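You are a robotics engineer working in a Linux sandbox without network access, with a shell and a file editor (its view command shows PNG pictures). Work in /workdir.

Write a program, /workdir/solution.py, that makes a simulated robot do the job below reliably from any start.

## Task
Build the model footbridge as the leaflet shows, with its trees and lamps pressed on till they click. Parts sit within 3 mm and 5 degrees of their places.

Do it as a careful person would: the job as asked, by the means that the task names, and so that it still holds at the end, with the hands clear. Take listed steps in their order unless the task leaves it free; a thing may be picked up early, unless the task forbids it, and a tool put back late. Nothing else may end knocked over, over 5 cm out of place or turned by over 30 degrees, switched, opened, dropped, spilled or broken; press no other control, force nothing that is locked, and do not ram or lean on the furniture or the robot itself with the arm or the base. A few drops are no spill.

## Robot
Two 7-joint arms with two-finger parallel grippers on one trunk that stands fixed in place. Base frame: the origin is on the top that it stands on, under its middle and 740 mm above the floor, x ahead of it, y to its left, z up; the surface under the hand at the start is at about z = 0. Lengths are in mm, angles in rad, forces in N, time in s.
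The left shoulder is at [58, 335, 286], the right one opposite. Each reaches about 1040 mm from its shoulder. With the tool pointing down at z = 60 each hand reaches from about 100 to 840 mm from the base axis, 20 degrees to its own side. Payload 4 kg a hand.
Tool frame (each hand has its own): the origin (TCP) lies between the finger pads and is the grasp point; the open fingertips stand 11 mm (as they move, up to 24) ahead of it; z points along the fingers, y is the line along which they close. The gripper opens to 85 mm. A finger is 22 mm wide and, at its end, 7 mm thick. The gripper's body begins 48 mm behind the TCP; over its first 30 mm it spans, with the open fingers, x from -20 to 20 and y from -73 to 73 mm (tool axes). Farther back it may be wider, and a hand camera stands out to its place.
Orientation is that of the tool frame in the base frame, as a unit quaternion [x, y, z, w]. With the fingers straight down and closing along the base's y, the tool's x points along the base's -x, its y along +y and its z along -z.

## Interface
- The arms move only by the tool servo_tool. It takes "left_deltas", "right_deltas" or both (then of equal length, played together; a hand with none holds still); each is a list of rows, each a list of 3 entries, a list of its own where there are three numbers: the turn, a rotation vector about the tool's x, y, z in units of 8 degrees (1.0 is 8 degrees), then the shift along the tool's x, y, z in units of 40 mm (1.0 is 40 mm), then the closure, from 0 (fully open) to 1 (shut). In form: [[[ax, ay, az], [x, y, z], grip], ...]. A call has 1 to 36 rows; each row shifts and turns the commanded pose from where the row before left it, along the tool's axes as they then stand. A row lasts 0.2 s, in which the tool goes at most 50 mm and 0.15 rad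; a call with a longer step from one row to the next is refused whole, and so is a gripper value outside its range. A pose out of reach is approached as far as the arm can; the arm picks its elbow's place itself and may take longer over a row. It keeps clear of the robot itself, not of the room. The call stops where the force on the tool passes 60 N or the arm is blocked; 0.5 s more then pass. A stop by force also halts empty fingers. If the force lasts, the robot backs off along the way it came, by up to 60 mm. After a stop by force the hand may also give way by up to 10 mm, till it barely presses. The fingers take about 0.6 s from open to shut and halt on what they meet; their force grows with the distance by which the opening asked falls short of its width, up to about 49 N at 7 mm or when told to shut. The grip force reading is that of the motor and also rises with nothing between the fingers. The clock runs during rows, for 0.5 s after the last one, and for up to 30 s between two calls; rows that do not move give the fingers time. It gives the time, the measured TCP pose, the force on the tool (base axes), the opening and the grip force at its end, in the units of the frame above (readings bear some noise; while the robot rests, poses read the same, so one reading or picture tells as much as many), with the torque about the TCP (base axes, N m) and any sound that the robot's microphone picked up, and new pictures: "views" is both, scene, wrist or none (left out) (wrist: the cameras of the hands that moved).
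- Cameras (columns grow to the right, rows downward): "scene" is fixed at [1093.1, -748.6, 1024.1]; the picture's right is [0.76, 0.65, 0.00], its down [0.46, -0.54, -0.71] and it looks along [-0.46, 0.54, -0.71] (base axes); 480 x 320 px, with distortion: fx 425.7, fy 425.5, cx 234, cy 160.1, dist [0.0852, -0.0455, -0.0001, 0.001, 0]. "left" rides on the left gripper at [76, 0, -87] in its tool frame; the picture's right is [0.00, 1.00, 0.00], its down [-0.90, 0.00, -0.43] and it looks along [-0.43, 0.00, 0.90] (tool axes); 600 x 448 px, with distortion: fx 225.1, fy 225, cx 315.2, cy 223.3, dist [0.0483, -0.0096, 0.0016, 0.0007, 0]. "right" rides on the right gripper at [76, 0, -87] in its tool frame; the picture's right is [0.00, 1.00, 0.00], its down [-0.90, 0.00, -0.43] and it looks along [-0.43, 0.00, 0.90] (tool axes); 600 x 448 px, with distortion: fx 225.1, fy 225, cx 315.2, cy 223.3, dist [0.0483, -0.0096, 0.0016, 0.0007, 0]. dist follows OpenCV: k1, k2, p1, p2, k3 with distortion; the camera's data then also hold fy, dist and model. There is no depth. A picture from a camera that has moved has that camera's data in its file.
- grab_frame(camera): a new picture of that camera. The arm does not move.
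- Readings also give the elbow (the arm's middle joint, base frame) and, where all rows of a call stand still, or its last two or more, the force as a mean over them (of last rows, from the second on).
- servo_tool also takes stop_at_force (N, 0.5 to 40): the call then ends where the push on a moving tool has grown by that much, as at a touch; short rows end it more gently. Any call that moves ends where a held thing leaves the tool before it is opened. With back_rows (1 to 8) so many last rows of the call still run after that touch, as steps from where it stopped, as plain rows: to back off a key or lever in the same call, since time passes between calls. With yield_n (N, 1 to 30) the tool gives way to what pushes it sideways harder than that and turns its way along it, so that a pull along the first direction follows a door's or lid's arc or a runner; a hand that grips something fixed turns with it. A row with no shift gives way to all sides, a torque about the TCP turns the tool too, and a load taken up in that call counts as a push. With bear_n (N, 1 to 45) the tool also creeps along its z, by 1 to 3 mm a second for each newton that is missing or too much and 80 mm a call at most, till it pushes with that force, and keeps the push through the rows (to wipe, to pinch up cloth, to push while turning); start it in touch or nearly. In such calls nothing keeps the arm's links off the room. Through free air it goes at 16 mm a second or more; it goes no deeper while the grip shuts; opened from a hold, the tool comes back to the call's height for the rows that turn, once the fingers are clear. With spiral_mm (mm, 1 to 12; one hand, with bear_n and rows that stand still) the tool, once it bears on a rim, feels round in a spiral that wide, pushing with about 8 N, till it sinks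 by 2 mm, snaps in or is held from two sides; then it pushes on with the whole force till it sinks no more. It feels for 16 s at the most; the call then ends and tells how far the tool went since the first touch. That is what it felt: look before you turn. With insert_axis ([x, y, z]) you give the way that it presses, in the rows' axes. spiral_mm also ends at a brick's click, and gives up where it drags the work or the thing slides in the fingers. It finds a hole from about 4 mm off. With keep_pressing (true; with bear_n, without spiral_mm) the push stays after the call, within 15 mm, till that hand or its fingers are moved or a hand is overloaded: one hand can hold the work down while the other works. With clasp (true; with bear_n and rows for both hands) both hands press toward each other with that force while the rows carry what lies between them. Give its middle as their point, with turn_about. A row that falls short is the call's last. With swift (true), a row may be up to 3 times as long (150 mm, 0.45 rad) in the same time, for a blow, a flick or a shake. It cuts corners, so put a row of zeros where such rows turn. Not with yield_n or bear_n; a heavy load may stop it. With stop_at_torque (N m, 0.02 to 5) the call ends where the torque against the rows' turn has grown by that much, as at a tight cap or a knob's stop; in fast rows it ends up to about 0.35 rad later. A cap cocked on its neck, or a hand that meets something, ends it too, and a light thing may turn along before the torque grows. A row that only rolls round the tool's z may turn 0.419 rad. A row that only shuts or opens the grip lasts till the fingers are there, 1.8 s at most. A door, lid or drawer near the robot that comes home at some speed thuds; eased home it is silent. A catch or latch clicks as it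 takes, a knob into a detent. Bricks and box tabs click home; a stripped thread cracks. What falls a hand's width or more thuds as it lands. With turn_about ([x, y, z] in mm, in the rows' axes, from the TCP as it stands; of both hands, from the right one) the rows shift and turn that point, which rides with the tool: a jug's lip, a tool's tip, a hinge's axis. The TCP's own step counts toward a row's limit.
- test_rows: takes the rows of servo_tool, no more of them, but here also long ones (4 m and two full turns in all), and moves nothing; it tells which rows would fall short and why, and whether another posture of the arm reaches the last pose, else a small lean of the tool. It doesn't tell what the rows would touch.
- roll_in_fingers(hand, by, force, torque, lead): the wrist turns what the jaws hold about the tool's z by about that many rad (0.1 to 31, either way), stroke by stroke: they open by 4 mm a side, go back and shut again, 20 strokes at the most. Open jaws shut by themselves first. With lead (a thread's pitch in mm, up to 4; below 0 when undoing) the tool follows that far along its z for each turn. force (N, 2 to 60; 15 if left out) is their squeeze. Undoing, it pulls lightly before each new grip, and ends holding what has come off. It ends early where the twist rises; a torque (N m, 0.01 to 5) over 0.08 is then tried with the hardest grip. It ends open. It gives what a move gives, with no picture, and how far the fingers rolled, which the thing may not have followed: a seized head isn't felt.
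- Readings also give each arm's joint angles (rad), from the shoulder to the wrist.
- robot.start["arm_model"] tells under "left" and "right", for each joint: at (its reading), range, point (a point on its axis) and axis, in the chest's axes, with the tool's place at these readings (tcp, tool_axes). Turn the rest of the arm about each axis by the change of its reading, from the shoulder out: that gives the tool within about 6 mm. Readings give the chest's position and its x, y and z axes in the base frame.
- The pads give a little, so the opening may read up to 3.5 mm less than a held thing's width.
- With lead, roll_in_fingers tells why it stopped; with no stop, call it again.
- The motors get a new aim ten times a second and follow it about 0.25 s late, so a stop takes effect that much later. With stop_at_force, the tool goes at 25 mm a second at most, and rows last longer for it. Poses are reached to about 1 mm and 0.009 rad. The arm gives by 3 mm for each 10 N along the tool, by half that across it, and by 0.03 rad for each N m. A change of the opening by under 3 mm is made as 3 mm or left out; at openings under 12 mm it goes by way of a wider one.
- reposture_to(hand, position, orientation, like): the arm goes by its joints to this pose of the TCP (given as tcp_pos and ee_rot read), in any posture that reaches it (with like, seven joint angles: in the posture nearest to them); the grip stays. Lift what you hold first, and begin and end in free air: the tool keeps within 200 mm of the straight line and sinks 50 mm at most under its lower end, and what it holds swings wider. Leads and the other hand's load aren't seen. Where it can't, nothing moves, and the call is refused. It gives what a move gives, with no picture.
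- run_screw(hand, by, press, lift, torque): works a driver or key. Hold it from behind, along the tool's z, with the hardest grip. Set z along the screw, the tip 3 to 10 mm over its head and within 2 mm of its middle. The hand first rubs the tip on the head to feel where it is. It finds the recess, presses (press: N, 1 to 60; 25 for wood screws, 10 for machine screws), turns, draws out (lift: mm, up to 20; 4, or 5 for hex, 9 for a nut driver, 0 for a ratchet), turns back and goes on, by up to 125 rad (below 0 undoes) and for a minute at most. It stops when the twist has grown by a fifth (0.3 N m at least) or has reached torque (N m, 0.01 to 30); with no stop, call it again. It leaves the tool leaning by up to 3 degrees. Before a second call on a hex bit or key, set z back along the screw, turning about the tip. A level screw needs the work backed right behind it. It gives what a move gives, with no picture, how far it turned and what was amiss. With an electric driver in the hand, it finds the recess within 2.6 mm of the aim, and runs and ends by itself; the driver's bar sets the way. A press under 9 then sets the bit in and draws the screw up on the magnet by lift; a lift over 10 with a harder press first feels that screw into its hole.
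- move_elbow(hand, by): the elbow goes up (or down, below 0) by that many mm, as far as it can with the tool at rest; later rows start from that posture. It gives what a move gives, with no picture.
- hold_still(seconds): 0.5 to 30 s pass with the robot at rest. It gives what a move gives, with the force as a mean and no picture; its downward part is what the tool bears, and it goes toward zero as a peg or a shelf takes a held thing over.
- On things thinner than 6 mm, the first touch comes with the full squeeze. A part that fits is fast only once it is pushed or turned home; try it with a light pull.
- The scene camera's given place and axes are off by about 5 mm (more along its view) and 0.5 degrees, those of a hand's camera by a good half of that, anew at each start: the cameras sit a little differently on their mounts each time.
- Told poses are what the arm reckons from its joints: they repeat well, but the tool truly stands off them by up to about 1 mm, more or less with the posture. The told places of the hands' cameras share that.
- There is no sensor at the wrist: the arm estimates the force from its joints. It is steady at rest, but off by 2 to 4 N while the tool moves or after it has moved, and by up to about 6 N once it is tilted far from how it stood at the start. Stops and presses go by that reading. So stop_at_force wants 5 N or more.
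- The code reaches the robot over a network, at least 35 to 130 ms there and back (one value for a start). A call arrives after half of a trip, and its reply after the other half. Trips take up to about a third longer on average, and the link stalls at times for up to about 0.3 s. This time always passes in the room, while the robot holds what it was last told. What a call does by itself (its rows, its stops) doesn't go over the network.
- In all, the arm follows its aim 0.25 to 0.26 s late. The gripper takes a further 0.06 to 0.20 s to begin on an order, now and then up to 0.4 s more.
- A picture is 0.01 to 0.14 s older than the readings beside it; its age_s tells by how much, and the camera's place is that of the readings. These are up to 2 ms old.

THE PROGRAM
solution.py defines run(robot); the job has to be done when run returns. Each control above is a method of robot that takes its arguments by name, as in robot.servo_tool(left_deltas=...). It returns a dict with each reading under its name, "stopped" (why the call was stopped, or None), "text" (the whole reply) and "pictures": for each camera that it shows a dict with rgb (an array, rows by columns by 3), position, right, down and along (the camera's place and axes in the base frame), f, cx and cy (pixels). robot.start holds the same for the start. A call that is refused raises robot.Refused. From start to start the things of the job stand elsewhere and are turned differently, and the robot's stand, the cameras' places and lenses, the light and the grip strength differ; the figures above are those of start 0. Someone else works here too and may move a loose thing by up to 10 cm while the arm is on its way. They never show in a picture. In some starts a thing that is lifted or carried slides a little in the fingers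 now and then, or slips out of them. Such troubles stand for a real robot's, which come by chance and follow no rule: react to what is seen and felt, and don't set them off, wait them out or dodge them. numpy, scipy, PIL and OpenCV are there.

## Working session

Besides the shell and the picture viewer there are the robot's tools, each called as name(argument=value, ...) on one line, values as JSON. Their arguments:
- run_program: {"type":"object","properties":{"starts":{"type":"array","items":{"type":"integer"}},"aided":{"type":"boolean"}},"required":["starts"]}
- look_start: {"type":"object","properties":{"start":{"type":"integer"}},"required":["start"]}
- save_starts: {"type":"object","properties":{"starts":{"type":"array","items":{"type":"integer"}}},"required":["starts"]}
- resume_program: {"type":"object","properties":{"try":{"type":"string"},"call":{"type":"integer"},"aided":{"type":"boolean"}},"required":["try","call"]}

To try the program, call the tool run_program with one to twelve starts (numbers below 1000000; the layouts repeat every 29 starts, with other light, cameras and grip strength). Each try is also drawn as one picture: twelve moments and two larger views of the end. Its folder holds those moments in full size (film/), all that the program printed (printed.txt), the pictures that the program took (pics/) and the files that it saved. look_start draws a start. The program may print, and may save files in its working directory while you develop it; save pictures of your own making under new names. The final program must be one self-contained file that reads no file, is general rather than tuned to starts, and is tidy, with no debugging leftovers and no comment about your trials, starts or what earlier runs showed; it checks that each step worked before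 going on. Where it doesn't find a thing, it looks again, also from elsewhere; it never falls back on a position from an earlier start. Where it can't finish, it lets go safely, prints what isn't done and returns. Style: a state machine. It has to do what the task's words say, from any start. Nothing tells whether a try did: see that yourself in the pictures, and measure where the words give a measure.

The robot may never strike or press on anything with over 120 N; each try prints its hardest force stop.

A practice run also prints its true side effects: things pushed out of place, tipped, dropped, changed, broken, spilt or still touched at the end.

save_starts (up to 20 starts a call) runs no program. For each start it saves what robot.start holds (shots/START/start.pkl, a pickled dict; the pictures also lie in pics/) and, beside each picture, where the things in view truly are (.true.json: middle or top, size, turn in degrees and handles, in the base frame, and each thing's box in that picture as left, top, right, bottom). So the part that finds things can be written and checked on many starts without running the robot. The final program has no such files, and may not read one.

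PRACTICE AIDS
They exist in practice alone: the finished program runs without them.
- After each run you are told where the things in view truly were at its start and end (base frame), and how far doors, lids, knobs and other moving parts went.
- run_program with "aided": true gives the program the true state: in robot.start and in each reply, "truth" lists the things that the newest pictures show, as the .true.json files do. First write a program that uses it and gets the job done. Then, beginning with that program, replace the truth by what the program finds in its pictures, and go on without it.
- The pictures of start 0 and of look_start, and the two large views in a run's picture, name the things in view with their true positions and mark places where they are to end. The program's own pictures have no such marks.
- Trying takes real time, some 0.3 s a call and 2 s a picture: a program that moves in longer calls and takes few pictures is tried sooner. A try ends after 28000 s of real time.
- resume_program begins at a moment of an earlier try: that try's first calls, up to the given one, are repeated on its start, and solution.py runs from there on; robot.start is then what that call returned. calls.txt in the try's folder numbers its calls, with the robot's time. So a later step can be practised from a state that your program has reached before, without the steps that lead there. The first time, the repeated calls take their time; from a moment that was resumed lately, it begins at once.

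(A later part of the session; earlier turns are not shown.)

```bash
cd /workdir; cat src/f_plan.py
```

```text
# ---------------------------------------------------------------- planning

BITES = ((11, 0), (6, 8), (3, 25))
SPREADS, RELEASES = ((9, 0), (5, 10), (3, 30)), ((4, 0), (2.5, 15))
MOST_LEAN, SEATING_LEAN = 62, 16


def lean(tool):
    return angle_between(tool[:3, 2], -Z)


class Grasp:
    """A way to hold a part: its pose in the tool frame and the width between the pads."""

    def __init__(self, kind, held, width, cost, seats):
        self.held, self.width, self.cost, self.seats = held, width, cost, seats
        self.standoff = fingertip(width) - carry(held, kind.shape.corners)[:, 2].min() + 18


def grasps(kind, pose):
    """The ways to pinch a part at this pose that don't lean the tool too far, the cheapest first."""
    found = []
    twins, signs = (kind.twins, (1,)) if kind.is_round else (kind.twins[:1], (1, -1))
    for (point, axis, width, cost), degrees in itertools.product(kind.pinches, range(-180, 180, 15)):
        along = -turn(axis, degrees)[:3, 2]
        for twin, sign, (bite, shallow) in itertools.product(twins, signs, BITES):
            tool = twin @ frame(np.stack([np.cross(sign * axis, along), sign * axis, along], 1),
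                                point + (bite - fingertip(width)) * along)
            leaning = lean(pose @ tool)
            if leaning < MOST_LEAN:
                found.append(Grasp(kind, inverse(tool), width, cost + shallow + leaning ** 2 / 100,
                                   cost < REGRIP and abs(degrees) < SEATING_LEAN))
    return sorted(found, key=lambda grasp: grasp.cost)


def squared(kind, pose, across):
    """The same pose told the plainest way: a beam right side up, a round part with its y level (standing: across)."""
    if kind is BEAM and pose[2, 2] < -0.5:
        return pose @ shift(2 * kind.shape.middle) @ turn(Y, 180)
    if not kind.is_round:
        return pose
    axis = pose[:3, 2]
    level = unit(np.cross(axis, Z) if abs(axis[2]) < 0.95 else across - (across @ axis) * axis)
    return frame(np.stack([np.cross(level, axis), level, axis], 1), pose[:3, 3])


class Transfer:
    """A planned move of one part: into a place of the model, or without one to a spot on the bench."""

    def __init__(self, part, arm, grasp, spreads, cost, place, end):
        self.part, self.arm, self.grasp, self.cost, self.place, self.end = part, arm, grasp, cost, place, end
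        self.opening, self.release = (min(grasp.width + 2 * spread, OPEN) for spread in spreads)
        self.held, self.marks, self.tries = grasp.held, None, 0

    @property
    def depth(self):
        return self.place.depth if self.place else 0

    def goal(self, world):
        """Where the part is to end; with a place, end only tells which way round."""
        return world.target(self.place) @ self.end if self.place else self.end

    def before(self):
        """The tool's pose from which the open hand moves in on the part."""
        return self.part.pose @ inverse(self.held) @ shift(0, 0, -self.grasp.standoff)

    def hover(self, world, height=14):
        """The tool's pose that holds the part so high over the tips of its pegs."""
        return shift(0, 0, self.depth + height) @ self.goal(world) @ inverse(self.held)

    def offset(self, world):
        """How far the held part is beside its goal, and how high over it."""
        middle = self.part.kind.shape.middle
        x, y, z = carry(self.arm.tool @ self.held, middle) - carry(self.goal(world), middle)
        return np.hypot(x, y), z


class Planner:
    """Chooses grasps, spots and routes that keep the hands and their loads clear of everything else."""

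    def __init__(self, world, arms):
        self.world, self.arms = world, arms
        self.failures, self.patience = [], 1

    def fence_in(self):
        """Keeps each arm's links off the leaflet's upper edge, the robot's post and the other arm at its home."""
        for arm, other in itertools.permutations(self.arms):
            lines = ((carry(self.world.leaflet, np.linspace(*LEAFLET_RIDGE, 24)), 0), (np.outer(range(0, 900, 30), Z), 20),
                     (other.chain.links(other.home_joints), 55))
            arm.chain.fence = np.array([[*point, radius] for points, radius in lines for point in points])

    def shun(self, arm, tool):
        """Makes a pose that has failed dearer."""
        self.failures.append((arm, tool))

    def hand_room(self, part, pose, grasp, spreads):
        """The best spread of the fingers for a grasp of the part at a pose, with its cost; None if there's no room."""
        tool, floors, things = pose @ inverse(grasp.held), self.world.floors(), self.world.things(part)
        shut = gripper_shape(grasp.width, True)
        if gap(shut, tool, floors, 2) < 1.2 or gap(shut, tool, things, 3) < 2:
            return None
        options = []
        for spread, cost in spreads:
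            shape = gripper_shape(min(grasp.width + 2 * spread, 85), True)
            ways = [tool @ shift(0, 0, -back) for back in np.linspace(0, grasp.standoff, 4)]
            room = min(gap(shape, way, things, 8) for way in ways)
            if room > 2 and all(gap(shape, way, floors + [(part.kind.shape, pose)], 2) > 1.2 for way in ways):
                options.append((cost + 4 * (8 - room), spread))
                if room > 6:
                    break
        return min(options, default=None)

    def shaft_cost(self, part, pose, grasp):
        """The cost of what a loaded hand would brush on the upright way to or from a pose."""
        things, hand = self.world.things(part), gripper_shape(grasp.width, True)
        lifts = [shift(0, 0, rise) @ pose for rise in (14, 28, 45, 70, 100)]
        brushed = max(overlap(part.kind.shape, lift, things) for lift in lifts)
        return 10 * brushed + 10 * (3 - min(gap(hand, lift @ inverse(grasp.held), things, 3) for lift in lifts))

    def visit(self, arm, part, pose, grasp, spreads):
        """What it costs an arm to hold the part at a pose: cost, finger spread and wrist angle; or None."""
        tool = pose @ inverse(grasp.held)
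        joints = arm.posture_at(tool)
        room = joints is not None and self.hand_room(part, pose, grasp, spreads)
        if not room:
            return None
        hover = at_height(shift(0, 0, 30) @ tool, 150)
        if not all(arm.chain.follows(joints, sweep(tool, far)) for far in (hover, tool @ shift(0, 0, -grasp.standoff))):
            return None
        shunned = sum(other is arm and np.less(apart(tool, failed), (10, 12)).all() for other, failed in self.failures)
        cost = room[0] + self.shaft_cost(part, pose, grasp) + 20 * max(0.8 - joints[3], 0) + 25 * shunned
        return cost, room[1], joints[6]

    def cheapest(self, offers, leads_on=None):
        """The best transfer among offers of (least cost, part, arm, grasp, place, end), or None.

        leads_on is asked with the part at the end, and tells whether the job can go on from there.
        """
        queue = sorted((offer[0], number, []) for number, offer in enumerate(offers))
        pickups, dead_ends, blocked = {}, set(), []
        while queue and len(dead_ends) < 20:
            cost, number, visits = heapq.heappop(queue)
            part, arm, grasp, place, end = offers[number][1:]
            if id(end) in dead_ends or blocked.count(arm) > 3 * self.patience:
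                continue
            if len(visits) < 2:
                if (arm, grasp) not in pickups:
                    pickups[arm, grasp] = self.visit(arm, part, part.pose, grasp, SPREADS)
                visit = pickups[arm, grasp]
                if visits:
                    visit = self.visit(arm, part, self.world.target(place) @ end if place else end, grasp, RELEASES)
                if visit:
                    wrist_turn = sum(abs(visit[2] - other[2]) for other in visits)
                    heapq.heappush(queue, (cost + visit[0] + wrist_turn - 1, number, visits + [visit]))
                continue
            transfer = Transfer(part, arm, grasp, [visit[1] for visit in visits], cost, place, end)
            actual, part.pose = part.pose, end
            goes_on = leads_on is None or leads_on()
            part.pose = actual
            if not goes_on:
                dead_ends.add(id(end))
            elif self.connects(transfer):
                return transfer
            else:
                blocked.append(arm)
        return None

    def connects(self, transfer):
        """Whether there are routes from the arm's home to the part, and with the part to its goal."""
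        arm, tool = transfer.arm, transfer.part.pose @ inverse(transfer.held)
        fetch = self.routes(arm, arm.home_joints, arm.home, transfer.before(), None, 25 * self.patience)
        bring = self.routes(arm, arm.posture_at(tool), tool, transfer.hover(self.world), transfer, 25 * self.patience)
        return any(fetch) and any(bring)

    def arms_for(self, *points):
        """The arms that may reach all the points, each with a cost that grows with the stretch."""
        stretches = [(arm, max(np.linalg.norm((point - arm.chain.shoulder)[:2]) for point in points)) for arm in self.arms]
        return [(arm, stretch / 50) for arm, stretch in stretches if stretch < 860]

    def seating(self, part, places):
        """The best transfer of a part straight into one of the places."""
        ways = [(grasp.cost + 2 * lean(inverse(grasp.held)) + 6 * (part.kind is STAIR and grasp.held[0, 0] > 0), grasp)
                for grasp in grasps(part.kind, part.pose) if grasp.seats]
        return self.cheapest([(cost + stretch, part, arm, grasp, place, twin) for place in places
                              for arm, stretch in self.arms_for(part.middle, self.world.target(place)[:3, 3])
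                              for cost, grasp in ways for twin in part.kind.twins])

    def spots(self, part, toward):
        """Roomy points on the project board or the baseboard, near the way from a part toward a point."""
        world, reach = self.world, min(part.kind.shape.radius, 32)
        grids = [(world.board, 400, 160, 0), (world.baseboard, 70, 70, 150)]
        spots = [(np.linalg.norm(point - part.middle) / 2 + np.linalg.norm(point - toward) + cost, point)
                 for pose, long, wide, cost in grids
                 for point in carry(pose, list(itertools.product(np.arange(reach + 15 - long, long - reach - 10, 15),
                                                                 np.arange(reach + 15 - wide, wide - reach - 10, 15), [0])))]
        room, obstacles, chosen = Shape().lathe([(reach + 18, 3), (reach + 18, 90)]).finish(), world.obstacles(part), []
        for cost, point in sorted(spots, key=lambda spot: spot[0]):
            if all(np.linalg.norm(point - other) > 55 for _, other in chosen) and gap(room, shift(point), obstacles, 2) > 1:
                chosen.append((cost / 10, point))
                if len(chosen) == 6:
                    break
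        return chosen

    def staging(self, part, toward, rests, leads_on=None):
        """The best transfer of a part to a free spot, where it comes to lie in one of the given ways."""
        kind, offers = part.kind, []
        spots, ways = self.spots(part, toward), grasps(kind, part.pose)
        for rest in rests:
            rest = shift(-carry(rest, kind.shape.middle) * [1, 1, 0] - kind.lowest(rest) * Z) @ rest
            leans = [(grasp, lean(rest @ inverse(grasp.held))) for grasp in ways]
            for (far, point), degrees in itertools.product(spots, range(0, 360, 30)):
                end = shift(point) @ turn(Z, degrees + heading(self.world.baseboard[:3, 0])) @ rest
                offers += [(far + stretch + grasp.cost + leaning ** 2 / 100, part, arm, grasp, None, end)
                           for arm, stretch in self.arms_for(part.middle, point)
                           for grasp, leaning in leans if leaning < MOST_LEAN]
        return self.cheapest(offers, leads_on)

    def first_move(self, part, places, stagings):
        """The first transfer of a way that brings a part into one of the places by so many stagings."""
        if stagings == 0:
            return self.seating(part, places)
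        rests = part.kind.rests[:1] if stagings == 1 else part.kind.rests
        return self.staging(part, self.world.target(places[0])[:3, 3], rests,
                            lambda: self.first_move(part, places, stagings - 1))

    def can_take(self, part):
        return any(self.visit(arm, part, part.pose, grasp, SPREADS)
                   for grasp in grasps(part.kind, part.pose) for arm, _ in self.arms_for(part.middle))

    def rescue(self, part):
        """A transfer of a part that the growing bridge would hem in, or None."""
        later = Planner(self.world.foreseen(part.kind), self.arms)
        if later.can_take(part):
            return None
        return self.staging(part, part.middle, part.kind.rests, lambda: later.can_take(part))

    def next_transfer(self, places):
        """A part goes straight in if it can; else it is stood up or brought nearer first."""
        world = self.world
        for part in world.loose():
            part.pose = squared(part.kind, part.pose, world.baseboard[:3, 1])
        parts = world.loose(places[0].kind)
        urgent = next(filter(None, (self.rescue(part) for part in world.loose() if part not in parts)), None)
        for self.patience, stagings in itertools.product((1, 4), range(3)):
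            transfers = [urgent] if urgent else list(filter(None, (self.first_move(part, places, stagings) for part in parts)))
            if transfers:
                return min(transfers, key=lambda transfer: transfer.cost)
        return None

    def making_way(self, parts):
        """A transfer that takes a neighbour away from one of the parts, or None."""
        rooms = {other: gap(other.kind.shape, other.pose, [(part.kind.shape, part.pose) for part in parts], 60)
                 for other in self.world.loose() if other not in parts}
        asides = (self.staging(other, other.middle, other.kind.rests) for other in sorted(rooms, key=rooms.get)
                  if rooms[other] < 60)
        return next(filter(None, asides), None)

    def putting_down(self, transfer):
        """The transfer of a held part to a free spot, or None."""
        part, arm, shape = transfer.part, transfer.arm, transfer.part.kind.shape
        grasp = Grasp(part.kind, transfer.held, transfer.grasp.width, 0, False)
        upright = frame(transfer.goal(self.world)[:3, :3])
        upright = shift(-carry(upright, shape.middle) * [1, 1, 0] - part.kind.lowest(upright) * Z) @ upright
        spots = self.spots(part, part.middle)
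        for degrees, (_, point) in itertools.product((0, 45, -45, 90, -90, 180), spots):
            aside = copy.copy(transfer)
            aside.place, aside.end = None, shift(point) @ turn(Z, degrees) @ upright
            if (gap(shape, aside.end, self.world.things(part), 5) > 4 and self.visit(arm, part, aside.end, grasp, RELEASES)
                    and any(self.routes(arm, arm.joints, arm.aim, aside.hover(self.world), aside, 25))):
                return aside
        return None

    def way_out(self, arm, pose):
        """Corners drawn by chance that lead from a pose: up, and on toward the arm's easy reach, more upright."""
        random, (tilt, side) = self.world.random, attitude(pose)
        easy = arm.home[:3, 3] * [1, random.uniform(0, 1), 1] + random.normal(0, 70, 3)
        place = [*(pose[:2, 3] + random.random() * (easy - pose[:3, 3])[:2]), random.uniform(200, 380)]
        return [pose, shift(0, 0, 20 + 200 * random.random() ** 3) @ pose,
                twist([*(tilt * random.random() ** 2), *place]) @ tool_pose((0, 0, 0), side + random.normal(0, 20))]

    def routes(self, arm, joints, start, end, transfer, detours):
        """Paths that keep the hand and a transfer's part clear: the lowest arches, then some detours.

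        With joints, only those that the arm can follow from that posture are given.
        """
        others = [(other.body[0], other.home) for other in self.arms if other is not arm]
        obstacles = self.world.obstacles(*([transfer.part] if transfer else [])) + others
        bodies = [(gripper_shape(85, True), np.eye(4))]
        if transfer:
            bodies = [(gripper_shape(transfer.grasp.width, True), np.eye(4)), (transfer.part.kind.shape, transfer.held)]
        hang = max(pose[2, 3] - carry(pose @ offset, shape.corners)[:, 2].min()
                   for pose in (start, end) for shape, offset in bodies)

        def through(corners, long_way):
            legs = [sweep(a, b, long_way and i == len(corners) // 2 - 1) for i, (a, b) in enumerate(zip(corners, corners[1:]))]
            aloft = (pose for leg in [corners[1:2]] + legs[1:-1] for pose in leg)
            if all(gap(shape, pose @ offset, obstacles, 16) > 15 for pose in aloft for shape, offset in bodies):
                return sum(legs, [])
            return None

        arches = (next(filter(None, (through([start, at_height(start, height), at_height(end, height), end], long_way)
                                     for height in np.arange(hang + (75 if transfer else 125), 420, 15))), None)
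                  for long_way in (False, True))
        others = (through(self.way_out(arm, start) + self.way_out(arm, end)[::-1], i % 3 == 2) for i in range(detours))
        return (path for path in itertools.chain(arches, others) if path and (joints is None or arm.chain.follows(joints, path)))

    def viewpoint(self, arm, point, side, distance):
        """A pose from which the hand's camera, turned to a side, sees a point; None if the arm has none."""
        across = np.cross(unit((point - arm.chain.shoulder) * [1, 1, 0]), Z)
        for farther, leaning in itertools.product((0, 45, 90), (0, 15, 30, -20, -35)):
            pose = shift(point) @ turn(across, leaning) @ tool_pose((distance + farther) * Z, side)
            if gap(arm.body[0], pose, self.world.obstacles(), 25) > 20 and arm.posture_at(pose) is not None:
                return pose
        return None
```

```bash
cd /workdir; cat src/g_job.py
```

```text
# ---------------------------------------------------------------- the job

# Stops of a hand's tour over its half of the bench: along the baseboard, away from the robot, height, camera side.
TOUR = ((40, 10, 120, 180), (330, -10, 175, 180), (430, 50, 175, -90), (310, 50, 175, -90), (200, 50, 175, -90),
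        (60, 0, 120, -90), (70, 0, 120, 0), (150, -20, 175, 0), (340, 130, 175, 0))
MOST_SETBACKS, MOST_TOURS = 14, 6


class State(Enum):
    LOCATE = auto()
    SURVEY = auto()
    CHOOSE = auto()
    APPROACH = auto()
    GRASP = auto()
    CARRY = auto()
    ALIGN = auto()
    SEAT = auto()
    PRESS = auto()
    RELEASE = auto()
    CHECK = auto()
    SET_ASIDE = auto()
    SEARCH = auto()
    RESURVEY = auto()
    INSPECT = auto()
    FINISH = auto()
    DONE = auto()


class Builder:
    """The state machine. Each state is a method that does its work and gives the next state."""

    def __init__(self, robot):
        self.robot, self.world = robot, World()
        self.arms = [Arm(robot, hand) for hand in ("right", "left")]
        self.planner = Planner(self.world, self.arms)
        self.transfer = None
        self.setbacks = self.tours = self.inspections = 0

    def run(self):
        state = State.LOCATE
        while state is not State.DONE:
            state = getattr(self, state.name.lower())()

    # -------------------------------------------- helpers

    def setback(self, reason, state):
        """Goes on with a state after something has failed, unless too much has."""
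        print("Setback:", reason)
        self.setbacks += 1
        return state if self.setbacks < MOST_SETBACKS else State.FINISH

    def lost(self, reason):
        self.world.forget(self.transfer.part)
        return self.setback(f"the {self.transfer.part.kind.name} {reason}", State.SEARCH)

    def has_slipped_out(self):
        job = self.transfer
        job.part.pose = job.arm.tool @ job.held
        if job.arm.width > max(job.grasp.width - 8, 2.5):
            return False
        job.arm.grip(job.release)
        self.world.levels = [*self.world.levels[:4], GROUND]
        return True

    def drive(self, arm, end, opening, transfer=None, any_posture=False):
        """Takes the first route to a pose that the robot expects to manage; tells whether the hand got there."""
        paths = self.planner.routes(arm, None if any_posture else arm.joints, arm.aim, end, transfer, 400)
        path = next(filter(arm.can_run, itertools.islice(paths, 30 if any_posture else 4)), None)
        return bool(path) and arm.move(path, opening, rest=3)

    def park(self, arm):
        """Brings an empty hand home; only high over everything is its arm set right by the joints."""
        if apart(arm.tool, arm.home)[0] > 20 and not self.drive(arm, arm.home, OPEN):
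            self.drive(arm, arm.home, OPEN, any_posture=True) or self.drive(arm, at_height(arm.aim, 300), OPEN, any_posture=True)
        if arm.tool[2, 3] > 290 and np.abs(arm.joints - arm.home_joints).max() > 0.35:
            arm.take_home_posture()
        return apart(arm.tool, arm.home)[0] <= 20

    def travel(self, arm, end, opening=None, transfer=None):
        """Brings a hand to a pose over everything that is in the way, with the other hand parked."""
        if not all(self.park(other) for other in self.arms if other is not arm):
            return False
        if self.drive(arm, end, opening, transfer):
            return True
        return transfer is None and self.park(arm) and self.drive(arm, end, opening)

    def withdraw(self):
        """Opens the fingers round the part, and takes the hand back the way it came."""
        job = self.transfer
        job.arm.grip(job.release)
        job.arm.steer(job.arm.aim @ shift(0, 0, -job.grasp.standoff), step=12)

    def try_again(self, reason):
        """Lifts a part that didn't go home; after three tries it is gripped anew."""
        job = self.transfer
        job.tries += 1
        job.arm.steer(shift(0, 0, job.depth + 14 - job.offset(self.world)[1]) @ job.arm.aim, step=4)
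        return self.setback(f"the {job.part.kind.name} {reason}", State.ALIGN if job.tries < 3 else State.SET_ASIDE)

    def nearest_arm(self, point):
        return min(self.arms, key=lambda arm: np.linalg.norm(arm.chain.shoulder - point))

    def look_at(self, arm, point, side, distance):
        """A list of the view of a point, which is empty if the hand can't get there."""
        pose = self.planner.viewpoint(arm, point, side, distance)
        return [arm.view()] if pose is not None and self.travel(arm, pose, OPEN) else []

    def tour(self, arm):
        """Views of an arm's half of the bench; each further tour stops at other points."""
        bench, stray = facing_robot(self.world.baseboard), min(self.tours, 3) * np.array([25, 25, 0, 20])
        stops = TOUR + self.world.random.uniform(-1, 1, np.shape(TOUR)) * stray
        return [view for along, away, distance, side in stops
                for view in self.look_at(arm, carry(bench, (along * arm.side, -away, 0)),
                                         heading(-bench[:3, 1]) + side * arm.side, distance)]

    # -------------------------------------------- states that look

    def locate(self):
        """Finds the baseboard roughly, from where the hands stand and with the fixed camera."""
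        scene = self.robot.grab_frame(camera="scene")["pictures"]["scene"]
        views = [arm.view() for arm in self.arms] + [View(scene, Mount(scene))]
        self.world.baseboard = find_flat(BASEBOARD, views, self.world.random, GROUND - 14)
        for arm in self.arms[::-1]:
            arm.take_home_posture()
        return State.SURVEY if self.world.baseboard is not None else self.setback("no baseboard in sight", State.LOCATE)

    def survey(self):
        """Each hand tours its half of the bench; its views set its camera right and show where the things are."""
        world, views = self.world, []
        for arm in self.arms:
            seen = self.tour(arm)
            if len(seen) < 4 or not world.calibrate(seen):
                self.tours += 1
                return self.setback("the baseboard isn't where it seemed", State.LOCATE)
            views += seen
        self.tours += 1
        if not world.find_bench(views):
            return self.setback("the bench wasn't made out", State.SURVEY)
        self.planner.fence_in()
        world.find_missing(views)
        return State.CHOOSE

    def search(self):
        """Looks from all sides at the points where parts were lost."""
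        world, views = self.world, []
        while world.traces:
            point = world.traces.pop()
            views += [view for side in (180, 90, 0, -90) for view in self.look_at(self.nearest_arm(point), point, side, 150)]
        world.review(views)
        world.find_missing(views)
        return State.CHOOSE

    def resurvey(self):
        """Tours the whole bench again."""
        world = self.world
        if self.tours >= MOST_TOURS:
            return State.FINISH
        views = [view for arm in self.arms for view in self.tour(arm)]
        self.tours += 1
        if not (world.track_baseboard(views) or world.refind_baseboard(views)):
            return self.setback("the baseboard is lost", State.RESURVEY)
        world.review(views)
        world.find_missing(views)
        world.traces.clear()
        return State.CHOOSE

    def inspect(self):
        """Looks the finished model over; a part that has left its place is put back."""
        world, views = self.world, []
        self.inspections += 1
        for end in (1, -1):
            point = carry(world.baseboard, (125 * end, 0, 60))
            views += [view for side in (-90, 0, 90) for view in self.look_at(
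                self.nearest_arm(point), point, heading(end * world.baseboard[:3, 0]) + side, 110)]
        if not (world.track_baseboard(views) or world.refind_baseboard(views)):
            return self.setback("the baseboard is lost", State.RESURVEY)
        views = world.anchored(views)
        for part in world.built()[::-1]:
            support = world.refit(part, views, 2, 1.5)
            if support is None or part.place.has_clicked or any(place.part for place in world.borne_by(part.place)):
                continue
            if support < 0.25:
                world.forget(part)
            elif not world.sits_in(part, part.place):
                world.take_out(part)
        return State.CHOOSE if world.open_places() and self.inspections < 3 else State.FINISH

    # -------------------------------------------- states that move a part

    def choose(self):
        world, places = self.world, self.world.open_places()
        if world.traces:
            return State.SEARCH
        if not places:
            return State.INSPECT
        kind = places[0].kind
        self.transfer = self.planner.next_transfer(places)
        if self.transfer is None and self.setbacks % 2:
            self.transfer = self.planner.making_way(world.loose(kind))
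        if self.transfer:
            return State.APPROACH
        for part in world.loose(kind):
            world.forget(part)
        return self.setback(f"no {kind.name} is to be had", State.SEARCH if world.traces else State.RESURVEY)

    def approach(self):
        """Brings the open hand before the part, and measures it from there."""
        world, job = self.world, self.transfer
        arm, part = job.arm, job.part
        if not self.travel(arm, job.before(), max(job.opening, 60)):
            self.planner.shun(arm, part.pose @ inverse(job.held))
            return self.setback(f"the {part.kind.name} wasn't reached", State.CHOOSE)
        views, screens = [arm.view()], world.screens(part)
        pose = settle(part.kind, views, part.pose, [TABLE_TOP, BOARD_TOP, GROUND], screens)
        if edge_support(views, part.kind.shape, pose, screens)[0] < 0.38:
            return self.lost("isn't where it was")
        distance, angle = part.kind.mismatch(pose, part.pose)
        part.pose = pose
        world.review(views, part)
        if world.traces or distance > 5 or angle > 8:
            return self.setback("things have moved", State.CHOOSE)
        return State.GRASP

    def grasp(self):
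        """Moves in on the part, grips it, looks how it sits, and lifts it."""
        job = self.transfer
        arm, part, shape, screens = job.arm, job.part, job.part.kind.shape, self.world.screens(job.part)
        tool = part.pose @ inverse(job.held)
        arm.steer(job.before(), job.opening)
        if arm.feel((tool - arm.aim)[:3, 3], 8, 4) and apart(arm.tool, tool)[0] > 2.5:
            arm.steer(job.before(), step=12)
            self.planner.shun(arm, tool)
            return self.lost("was not free to be taken")
        arm.move([], job.grasp.width + 3.5, rest=1)
        arm.grip(0)
        view = arm.view()
        job.held = fit_hold(view, shape, inverse(arm.tool) @ part.pose, screens)
        if abs(arm.width - job.grasp.width) > 4.5 or hold_support(view, shape, job.held, screens) < 0.3:
            self.withdraw()
            self.planner.shun(arm, tool)
            return self.lost("was missed")
        job.marks = Marks(view, shape, job.held, screens)
        arm.move(sweep(arm.aim, shift(0, 0, 21) @ arm.aim, step=5))
        return self.lost("slipped out") if self.has_slipped_out() else State.CARRY

    def carry(self):
        job = self.transfer
        arrived = self.travel(job.arm, job.hover(self.world), transfer=job)
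        if self.has_slipped_out():
            return self.lost("slipped out")
        if not arrived:
            self.planner.shun(job.arm, job.hover(self.world, -job.depth))
            return self.setback("the way was blocked", State.SET_ASIDE)
        return State.ALIGN

    def align(self):
        """Measures the held part and its place in one picture, and brings the one over the other."""
        world, job = self.world, self.transfer
        arm, part, view, screens = job.arm, job.part, job.arm.view(), world.screens(job.part)
        job.held, has_slid = job.marks.follow(view, job.held, screens, world.random)
        if self.has_slipped_out():
            return self.lost("slipped out")
        if job.place and hold_support(view, part.kind.shape, job.held, screens) < 0.3:
            return self.setback(f"the {part.kind.name} can't be made out in the hand", State.SET_ASIDE)
        if job.place and not world.track_baseboard([view]):
            arm.steer(shift(0, 0, 90) @ arm.aim)
            part.pose = arm.tool @ job.held
            found = world.refind_baseboard([arm.view()])
            return self.setback("the baseboard has moved", State.CARRY if found else State.SET_ASIDE)
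        for holder in dict(job.place.holds if job.place else ()):
            world.refit(holder.part, [view], (0.4, 0.02, 0.2), (0.1, 0.4, 0.05))
        if has_slid:
            grasp = Grasp(part.kind, job.held, job.grasp.width, 0, True)
            fits = not job.place or self.planner.visit(arm, part, job.goal(world), grasp, RELEASES)
            return self.setback(f"the {part.kind.name} slid in the fingers", State.CARRY if fits else State.SET_ASIDE)
        arm.steer(job.hover(world, 3))
        return State.SEAT

    def seat(self):
        """Lowers the part till it bears; on a rim it is lifted and tried again, then with a feel for the hole."""
        world, job = self.world, self.transfer
        arm, rim = job.arm, job.depth - 3.5
        arm.sounds = ""
        arm.feel(-(job.depth + 12) * Z, 7, 1.5)
        if self.has_slipped_out():
            return self.lost("slipped out")
        if not job.place:
            return State.RELEASE
        if job.offset(world)[1] > rim and job.tries > 0:
            arm.bear(10, spiral_mm=2 + job.tries)
        height = job.offset(world)[1]
        if job.place.needs_click and (height < 3.3 or arm.heard_click):
            return State.PRESS
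        if not job.place.needs_click and height < rim:
            if height > 1.8:
                arm.feel(-(height + 8) * Z, 18, 1.0)
            if job.offset(world)[1] < 1.8 or job.tries > 0:
                return State.RELEASE
        return self.try_again("stood on a rim")

    def press(self):
        """Presses a tree or a lamp on, harder each time, till it clicks or gives way in the fingers."""
        job = self.transfer
        arm, start = job.arm, job.arm.tool
        for force in (20, 30, 40, 45):
            if arm.heard_click or apart(arm.tool, start)[0] > 4:
                break
            if force < 45:
                arm.feel(-(4 + 0.45 * force) * Z, force, 1.0)
            else:
                arm.bear(force)
        job.place.has_clicked = arm.heard_click
        return State.RELEASE if job.place.has_clicked else self.try_again("didn't click")

    def release(self):
        job = self.transfer
        job.part.pose = job.arm.tool @ job.held
        self.withdraw()
        job.arm.grip(max(job.release, 60))
        return State.CHECK

    def check(self):
        """Looks whether the part stays where it was let go; one that is to carry others is measured from two sides."""
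        world, job = self.world, self.transfer
        arm, part, place, views = job.arm, job.part, job.place, [job.arm.view()]
        if place and not world.track_baseboard(views):
            world.refind_baseboard(views)
        part.pose = job.goal(world)
        if place and world.borne_by(place):
            side = attitude(arm.tool)[1]
            for swing in sorted((-90, 90), key=lambda swing: abs(arm.joints[6] - np.radians(swing))):
                views += world.anchored(self.look_at(arm, part.middle, side + swing, 90)) if len(views) < 2 else []
            for holder in dict(place.holds):
                world.refit(holder.part, views, (0.4, 0.1, 0.3), (0.6, 0.5, 0.2))
        support = world.refit(part, views, (2, 1, 2), (1.5, 1.5, 0.7)) or 0
        if not (place and place.has_clicked):
            if support < 0.35:
                return self.lost("didn't stay")
            if place and not world.sits_in(part, place):
                return self.setback(f"the {part.kind.name} isn't home", State.CHOOSE)
        if place:
            world.build_in(part, place)
            self.setbacks = 0
        return State.CHOOSE

    def set_aside(self):
        """Takes the held part to a free spot, so that it can be gripped anew."""
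        job = self.transfer
        job.part.pose = job.arm.tool @ job.held
        aside = self.planner.putting_down(job)
        if aside:
            self.transfer = aside
            return State.CARRY
        job.arm.feel(-400 * Z, 7, 4)
        job.place, job.end = None, job.arm.tool @ job.held
        return State.RELEASE

    def finish(self):
        """Sets down what a hand still holds, takes both hands away, and tells how far the job got."""
        for arm in self.arms:
            if arm.opening == 0:
                arm.feel(-400 * Z, 7, 4)
                self.withdraw()
            self.park(arm)
        undone = [place.kind.name for place in self.world.places if not place.is_done]
        print("Not in place: " + ", ".join(undone) if undone else "The footbridge is built.")
        return State.DONE


def run(robot):
    Builder(robot).run()
```

```bash
cd /workdir; cat src/d_find.py
```

```text
# ---------------------------------------------------------------- finding things

def spins(angles, axis=Z):
    """Turns about an axis, as an array of poses."""
    poses = np.tile(np.eye(4), (len(angles), 1, 1))
    poses[:, :3, :3] = Rotation.from_rotvec(np.outer(angles, axis)).as_matrix()
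    return poses


def first_guesses(kind, rests, seeds, votes, levels, random, count=4000):
    """Poses at rest on one of the levels, each with a point of its surface over a seed."""
    shape = kind.shape
    _, cells, crowd = np.unique(np.round(seeds / (0.3 * shape.radius)), axis=0, return_inverse=True, return_counts=True)
    chance = votes ** 2 / crowd[cells.ravel()]
    seeds = random.choice(seeds, count, p=chance / chance.sum())
    rests = np.array([shift(-kind.lowest(rest) * Z) @ rest for rest in rests])
    poses = spins(random.uniform(0, 2 * np.pi, count)) @ random.choice(rests, count)
    anchors = np.einsum("nij,nj->ni", poses[:, :3, :3], random.choice(kind.look.skin[0], count))
    poses[:, :2, 3] = (seeds - anchors)[:, :2]
    poses[:, 2, 3] += random.choice(levels, count)
    return poses


def jiggled(kind, poses, step, random, tumbling):
    """Poses shifted and turned at random by about a step; tumbling, some also tilt, rise or sink."""
    count, shape = len(poses), kind.shape
    moves = random.normal(size=(count, 6)) * step * random.lognormal(-0.3, 0.6, (count, 1))
    moves[:, [0, 1, 5]] *= tumbling * (random.random((count, 1)) < 0.5)
    moved = poses.copy()
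    moved[:, :3, :3] = Rotation.from_rotvec(moves[:, :3] * 1.6 / shape.radius).as_matrix() @ poses[:, :3, :3]
    moved[:, :3, 3] += (poses - moved)[:, :3, :3] @ shape.middle + moves[:, 3:]
    moved[:, 2, 3] -= np.minimum((moved[:, 2, :3] @ shape.corners.T).min(1) + moved[:, 2, 3], 0)
    return moved


def climb(kind, palette, poses, random, step, wanted, tumbling=False):
    """Lets the better poses climb to the colours that suit them, and gives the best distinct ones."""
    scores = palette.scores(poses)
    for kept, tries, share in ((200, 12, 1), (120, 16, 0.7), (70, 24, 0.5), (40, 30, 0.35), (30, 40, 0.25),
                               (24, 40, 0.17), (24, 40, 0.1)):
        best = np.argsort(-scores)[:kept]
        poses, scores = poses[best], scores[best]
        tried = jiggled(kind, np.repeat(poses, tries, 0), step * share, random, tumbling)
        results = palette.scores(tried).reshape(-1, tries)
        better = np.flatnonzero(results.max(1) > scores)
        poses[better] = tried[better * tries + results.argmax(1)[better]]
        scores[better] = results.max(1)[better]
    distinct = []
    for pose in poses[np.argsort(-scores)]:
        if all(distance > 0.8 * step or angle > 20 for distance, angle in (kind.mismatch(pose, d) for d in distinct)):
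            distinct.append(pose)
    return distinct[:wanted]


def level_prior(kind, pose, mm=4.0):
    """A thing that lies flat may shift and turn, but not tilt or rise."""
    degrees = np.degrees(1.5 * mm / kind.shape.radius)
    return Prior(pose, np.array([0.01, 0.01, degrees]), np.array([mm, mm, 0.02]), about=kind.shape.middle)


def find_flat(kind, views, random, level, expected=None, blanks=None):
    """Finds one of the big things, which lie flat on a known level: anywhere, or around an expected pose."""
    palette = Palette(views, kind.look, blanks)
    if expected is None:
        seeds, votes = palette.seeds(level + 25, random)
        if len(seeds) == 0:
            return None
        poses = first_guesses(kind, kind.rests, seeds, votes, [level], random, 12000)
    else:
        poses = shift(expected[:3, 3]) @ spins(random.uniform(-0.35, 0.35, 12000)) @ frame(expected[:3, :3])
        poses[:, :2, 3] += random.uniform(-150, 150, (len(poses), 2))
        poses[:, 2, 3] = level - kind.lowest(np.eye(4))
    pose = climb(kind, palette, poses, random, 25, 1)[0]
    total, shown = palette.sums(pose[None])
    return pose if total[0] > 0.25 * shown[0] > 0 else None


def settle(kind, views, pose, levels, screens):
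    """Fits a pose to the edges; where the thing proves to rest flat on a level, it is fitted as resting there."""
    middle, spreads = kind.shape.middle, np.array([3, 3, 3 if len(views) > 1 else 0.25])
    pose = fit(views, kind.shape, pose, Prior(pose, 4, spreads, about=middle), (4, 3, 2), screens)
    for rest in kind.rests:
        up = pose[:3, :3] @ rest[2, :3]
        if kind.is_round and abs(rest[2, 2]) < 0.5:
            up = rest[2, 2] * pose[:3, 2] + np.sqrt(1 - rest[2, 2] ** 2) * unit(Z - pose[2, 2] * pose[:3, 2])
        flat = shift(carry(pose, middle)) @ aligning(up, Z) @ frame(pose[:3, :3]) @ shift(-middle)
        rise = min((level - kind.lowest(flat) for level in levels), key=abs)
        if apart(flat, pose)[1] < 1.5 + 130 / kind.shape.radius and abs(rise) < 2.5:
            flat = shift(rise * Z) @ flat
            return fit(views, kind.shape, flat, level_prior(kind, flat, 2), (2, 2), screens)
    return fit(views, kind.shape, pose, Prior(pose, 3, 0.7 * spreads, about=middle), (2, 2), screens)


def nearest_views(views, point, screens, count=6):
    seeing = [view for view in views if view.sees(point[None])[0]]
    return sorted(seeing, key=lambda view: np.linalg.norm(view.eye - point) + 200 * (not view.sees(point[None], screens)[0]))[:count]


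class Sighting:
    """A fitted pose of a part, and how well its colours and its edges bear it out."""

    def __init__(self, kind, palette, pose, levels, screens, obstacles):
        views = nearest_views(palette.views, carry(pose, kind.shape.middle), screens)
        self.pose = settle(kind, views, pose, levels, screens)
        self.support, length = edge_support(views, kind.shape, self.pose, screens)
        (total,), (shown,) = palette.sums(self.pose[None])
        self.colour = total / max(shown, 1e-6)
        self.merit = np.sqrt(max(total, 0)) * max(self.support - 0.2, 0) * np.sqrt(length)
        self.is_sound = (self.support > 0.33 and self.colour > 0.03 and length > 4 * kind.shape.radius
                         and overlap(kind.shape, self.pose, obstacles) < 4.8)


def find_part(kind, views, random, levels, screens, obstacles, blanks):
    """The best sighting of a part of this kind, or None; screens may hide it, and obstacles leave it no room."""
    palette = Palette(views, kind.shape, blanks)
    seeds, votes = palette.seeds(max(levels) + np.ptp(kind.shape.corners[:, 2]), random)
    if len(seeds) == 0:
        return None
    step = 4 + 0.1 * kind.shape.radius
    guesses = []
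    for rests, wanted, tumbling in ((kind.rests[:1], 4, False), (kind.rests[1:], 2, False), (kind.rests, 3, True)):
        poses = first_guesses(kind, rests, seeds, votes, levels, random)
        guesses += climb(kind, palette, poses, random, step, wanted, tumbling)
    scores = palette.scores(np.array(guesses))
    sightings = [Sighting(kind, palette, pose, levels, screens, obstacles)
                 for pose, score in zip(guesses, scores) if score > max(0.3 * scores.max(), 0)]
    for _ in range(2):
        best = max(sightings, key=lambda seen: seen.merit * (0.3 + seen.is_sound), default=None)
        if best and best.support < 0.55:
            sightings += [Sighting(kind, palette, pose, levels, screens, obstacles)
                          for pose in jiggled(kind, np.tile(best.pose, (4, 1, 1)), 3, random, True)]
    return max((seen for seen in sightings if seen.is_sound), key=lambda seen: seen.merit, default=None)


def table_extent(views, board):
    """The rectangle, in the project board's axes, in which the pictures show the table."""
    masks = [cv2.erode(np.uint8(view.evidence["table"] > 0.6), np.ones((9, 9)))[::4, ::4] for view in views]
    points = [view.on_level(np.argwhere(mask)[:, ::-1] * 4, TABLE_TOP) for view, mask in zip(views, masks)]
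    low, high = np.percentile(carry(inverse(board), np.vstack(points + [board[:3, 3]])), [0.2, 99.8], axis=0)
    return min(low[0], -410), max(high[0], 410), min(low[1], -170), max(high[1], 170)


def facing_robot(pose):
    """Of a flat thing's two like poses, the one whose y points toward the robot."""
    return pose if pose[:2, 1] @ pose[:2, 3] < 0 else pose @ turn(Z, 180)


def fit_hold(view, shape, held, screens, freedom=1):
    """The pose of a held part in the tool frame, as a picture shows it; freedom scales its play in the pads."""
    pose, pads = view.tool @ held, carry(inverse(held), (0, 0, 10))
    prior = Prior(pose, np.array([0.7, 0.4 * freedom, 0.7]), np.array([0.7 * freedom, 0.8, 0.4 * freedom]), view.tool, pads)
    return inverse(view.tool) @ fit([view], shape, pose, prior, (4, 3, 2, 2), screens)


def hold_support(view, shape, held, screens):
    """How well a picture bears out a held part."""
    support, length = edge_support([view], shape, view.tool @ held, screens)
    return support * min(length / shape.radius, 1)


class Marks:
    """The edges of a held part just where its hand's camera shows them, each weighted by how well it tells of a slide."""

    def __init__(self, view, shape, held, screens):
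        self.shape, pose = shape, view.tool @ held
        points, pixels, normals = visible_edges(view, shape, pose, screens)
        shown = borne_out(view, pixels, normals) > 0.2
        points, pixels, self.normals = points[shown], pixels[shown], normals[shown]
        pull = np.einsum("ni,nij->nj", self.normals, view.gradient(carry(pose, points))) @ pose[:3, :3]
        self.points = points + pull * (match_edges(view, pixels, self.normals, 2)[0] / np.sum(pull ** 2, 1))[:, None]
        self.along = unit(np.cross(pull, points - carry(inverse(pose), view.eye)))
        self.weights = np.minimum(np.linalg.norm(pull @ held[[0, 2], :3].T, axis=1), 0.4) ** 2
        self.weights /= self.weights.sum() + 0.1

    def outline(self, _eye):
        return self.points, self.along

    def pixels(self, view, holds):
        poses = view.tool @ holds
        placed = np.einsum("nij,kj->nki", poses[:, :3, :3], self.points) + poses[:, None, :3, 3]
        return view.project(placed.reshape(-1, 3))[0].reshape(len(poses), -1, 2)

    def match(self, view, held):
        return borne_out(view, self.pixels(view, held[None])[0], self.normals) @ self.weights

    def follow(self, view, held, screens, random, count=5000):
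        """The part's pose in the tool frame as a later picture shows it, and whether it has slid there."""
        slides = spins(random.normal(0, 0.2, count) * random.random(count), Y)
        slides[:, :3, 3] = (random.normal(0, (3, 1, 5), (count, 3)) - 2 * view.tool[2, :3]) * [1, 0, 1]
        pixels = self.pixels(view, slides @ held)
        inner, outer = (sample(view.tone, pixels + side * self.normals) for side in (-1.3, 1.3))
        scores = sharpness(np.linalg.norm(outer - inner, axis=2) / 3, (inner + outer)[..., 0] / 2) @ self.weights
        best = max((fit_hold(view, self, slide @ held, screens, 5) for slide in slides[np.argsort(-scores)[:12]]),
                   key=lambda pose: self.match(view, pose))
        self.debug = self.match(view, best), self.match(view, held), best  #DEV
        has_slid = self.match(view, best) > self.match(view, held) + 0.18
        return fit_hold(view, self.shape, best if has_slid else held, screens), has_slid


class Part:
    """A part that has been seen. Once it is built in, it has a place and its pose follows the baseboard."""

    def __init__(self, kind, pose):
        self.kind, self.pose, self.place = kind, pose, None

    @property
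    def middle(self):
        return carry(self.pose, self.kind.shape.middle)


class World:
    """What is known of the things on the table; traces are the points at which parts were lost from sight."""

    def __init__(self):
        self.random = np.random.default_rng(0)
        self.baseboard = self.board = self.leaflet = self.extent = None
        self.steps = leaflet_steps()
        self.places = [place for step in self.steps for place in step]
        self.parts, self.traces = [], []
        self.levels = [TABLE_TOP, BOARD_TOP, BOARD_TOP, BOARD_TOP]

    def screens(self, *without):
        """The things that stand up from the table and may hide others."""
        things = [(part.kind.shape, part.pose) for part in self.parts if part not in without]
        return things + ([] if self.leaflet is None else [(LEAFLET.shape, self.leaflet)])

    def things(self, *without):
        return self.screens(*without) + [(ROBOT, np.eye(4))]

    def floors(self):
        flat = (BOARD.shape, self.board), (BASEBOARD.shape, self.baseboard), (TABLE, np.eye(4))
        return [(shape, pose) for shape, pose in flat if pose is not None]

    def obstacles(self, *without):
        return self.things(*without) + self.floors()

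    def blanks(self, views):
        """For each view, the pixels in which no further part can be: off the table, or on known things."""
        table = self.board @ shift(0, 0, TABLE_TOP - BOARD_TOP)
        known = self.things() + [(LABEL, self.board)]
        return [view.outside(table, *self.extent) | view.covered(known, 2) for view in views]

    def loose(self, kind=None):
        return [part for part in self.parts if part.place is None and kind in (None, part.kind)]

    def built(self):
        return [place.part for place in self.places if place.part]

    def missing(self, kind):
        return sum(place.kind is kind for place in self.places) - sum(part.kind is kind for part in self.parts)

    def open_places(self):
        """The empty places of the leaflet's first step that isn't finished."""
        return next(filter(None, ([place for place in step if place.part is None] for step in self.steps)), [])

    def foreseen(self, kind):
        """The world as it will be when the turn comes to a kind of part."""
        earlier = list(itertools.takewhile(lambda place: place.kind is not kind, self.places))
        world = copy.copy(self)
        world.parts = [Part(place.kind, self.baseboard @ place.pose) for place in earlier]
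        world.parts += [part for part in self.parts if all(part.kind is not place.kind for place in earlier)]
        return world

    def borne_by(self, place):
        return [other for other in self.places if place in dict(other.holds)]

    def target(self, place):
        """The pose that a part takes in a place, given where the parts that carry it truly stand."""
        if not place.holds:
            return self.baseboard @ place.pose
        planned = np.array([point for _, point in place.holds]) * [1, 1, 0]
        actual = np.array([carry(inverse(self.baseboard) @ holder.part.pose @ inverse(holder.pose), point)
                           for holder, point in place.holds]) * [1, 1, 0]
        actual -= np.clip(actual - planned, -place.play, place.play)
        spin = turn(Z, heading(actual[1] - actual[0]) - heading(planned[1] - planned[0]))
        return self.baseboard @ shift(actual.mean(0)) @ spin @ shift(-planned.mean(0)) @ place.pose

    def sits_in(self, part, place):
        distance, angle = part.kind.mismatch(part.pose, self.baseboard @ place.pose)
        return distance < 2.8 and angle < 4.7

    def build_in(self, part, place):
        part.pose = min((part.pose @ twin for twin in part.kind.twins),
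                        key=lambda pose: apart(pose, self.baseboard @ place.pose)[1])
        part.place, place.part = place, part

    def take_out(self, part):
        if part.place:
            part.place.part = part.place = None

    def forget(self, part):
        self.take_out(part)
        self.parts.remove(part)
        self.traces.append(part.middle * [1, 1, 0] + BOARD_TOP * Z)

    def move_baseboard(self, pose):
        for part in self.built():
            part.pose = pose @ inverse(self.baseboard) @ part.pose
        self.baseboard = pose

    def fit_baseboard(self, views, reaches=(5, 3, 2, 2)):
        """The baseboard's pose as these views show it, or None if it isn't about where it was."""
        level = shift(*self.baseboard[:2, 3], GROUND) @ turn(Z, heading(self.baseboard[:3, 0]))
        prior, screens = Prior(level, np.array([0.3, 0.3, 1]), np.array([2, 2, 0.8])), self.screens()
        pose = fit(views, BASEBOARD.shape, self.baseboard, prior, reaches, screens)
        return pose if edge_support(views, BASEBOARD.shape, pose, screens)[0] > 0.42 else None

    def track_baseboard(self, views, reaches=(5, 3, 2, 2)):
        pose = self.fit_baseboard(views, reaches)
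        if pose is not None:
            self.move_baseboard(pose)
        return pose is not None

    def refind_baseboard(self, views):
        """Searches the views for a baseboard that has been moved."""
        before, pose = self.baseboard, find_flat(BASEBOARD, views, self.random, GROUND - 14)
        if pose is not None:
            self.move_baseboard(min((pose @ twin for twin in BASEBOARD.twins), key=lambda pose: apart(pose, before)[1]))
            if self.track_baseboard(views, (10, 6, 4, 3, 2, 2)):
                return True
        self.move_baseboard(before)
        return False

    def anchored(self, views):
        """Those views that show the baseboard, each put right for what its arm stood off the told pose."""
        fitted = [(view, pose) for view in views for pose in [self.fit_baseboard([view])] if pose is not None]
        for view, pose in fitted:
            view.told, view.tool = (self.baseboard @ inverse(pose) @ told for told in (view.told, view.tool))
        return [view for view, _ in fitted]

    def refit(self, part, views, degrees, mm):
        """Fits a part anew near its known pose; gives how well the views bear it out, or None if they hardly show it."""
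        shape, screens = part.kind.shape, self.screens(part)
        reaches = (3, 2, 2) if np.max(mm) < 1 else (5, 3, 2, 2)
        prior = Prior(part.pose, np.array(degrees), np.array(mm), self.baseboard, shape.middle)
        pose = fit(views, shape, part.pose, prior, reaches, screens)
        support, length = edge_support(views, shape, pose, screens)
        if length < 2.5 * shape.radius:
            return None
        if support > 0.35:
            part.pose = pose
        return support

    def review(self, views, *without):
        """Forgets the loose parts that these views show to be gone."""
        for part in self.loose():
            near = [view for view in views if np.linalg.norm(view.eye - part.middle) < 330]
            shape, screens = part.kind.shape, self.screens(part)
            if near and part not in without:
                pose = fit(near, shape, part.pose, Prior(part.pose, 1, 1.5, about=shape.middle), (3, 2), screens)
                support, length = edge_support(near, shape, pose, screens)
                if length > 4 * shape.radius and support < 0.25:
                    self.forget(part)

    def calibrate(self, views):
        """Finds how a hand's camera sits, and which way round the baseboard lies, from its views of the baseboard."""
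        mount, trials = views[0].mount, []
        for twin in BASEBOARD.twins:
            mount.error, pose = np.eye(4), self.baseboard @ twin
            pose = fit(views, BASEBOARD.shape, pose, level_prior(BASEBOARD, pose), (10, 6, 4, 3, 2, 2), calibrate=True)
            trials.append((edge_support(views, BASEBOARD.shape, pose)[0], pose, mount.error))
        support, self.baseboard, mount.error = max(trials, key=lambda trial: trial[0])
        return support > 0.5

    def find_bench(self, views):
        """Finds the project board, the leaflet and the table's rim."""
        hiding = [(BASEBOARD.shape, self.baseboard)]
        blanks = [view.covered(hiding, 2) for view in views]
        board = find_flat(BOARD, views, self.random, TABLE_TOP, facing_robot(self.baseboard) @ shift(0, -70, 0), blanks)
        if board is None:
            return False
        self.board = fit(views, BOARD.shape, board, level_prior(BOARD, board), (8, 5, 3, 2), hiding)
        self.extent = table_extent(views, self.board)
        leaflet = find_flat(LEAFLET, views, self.random, TABLE_TOP, self.board @ shift(0, 190, 0) @ turn(Z, -90), blanks)
        if leaflet is not None:
            self.leaflet = fit(views, LEAFLET.shape, leaflet, level_prior(LEAFLET, leaflet), (8, 5, 3, 2))
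        return leaflet is not None

    def find_missing(self, views):
        """Searches the views for every part whose place isn't known, the bigger ones first."""
        for kind in (DECK, TRUSS, PIER, STAIR, TREE, BEAM, LAMP):
            while views and self.missing(kind):
                seen = find_part(kind, views, self.random, self.levels, self.screens(), self.obstacles(), self.blanks(views))
                if seen is None:
                    break
                self.parts.append(Part(kind, seen.pose))
                self.parts[-1].seen = seen  #DEV
```

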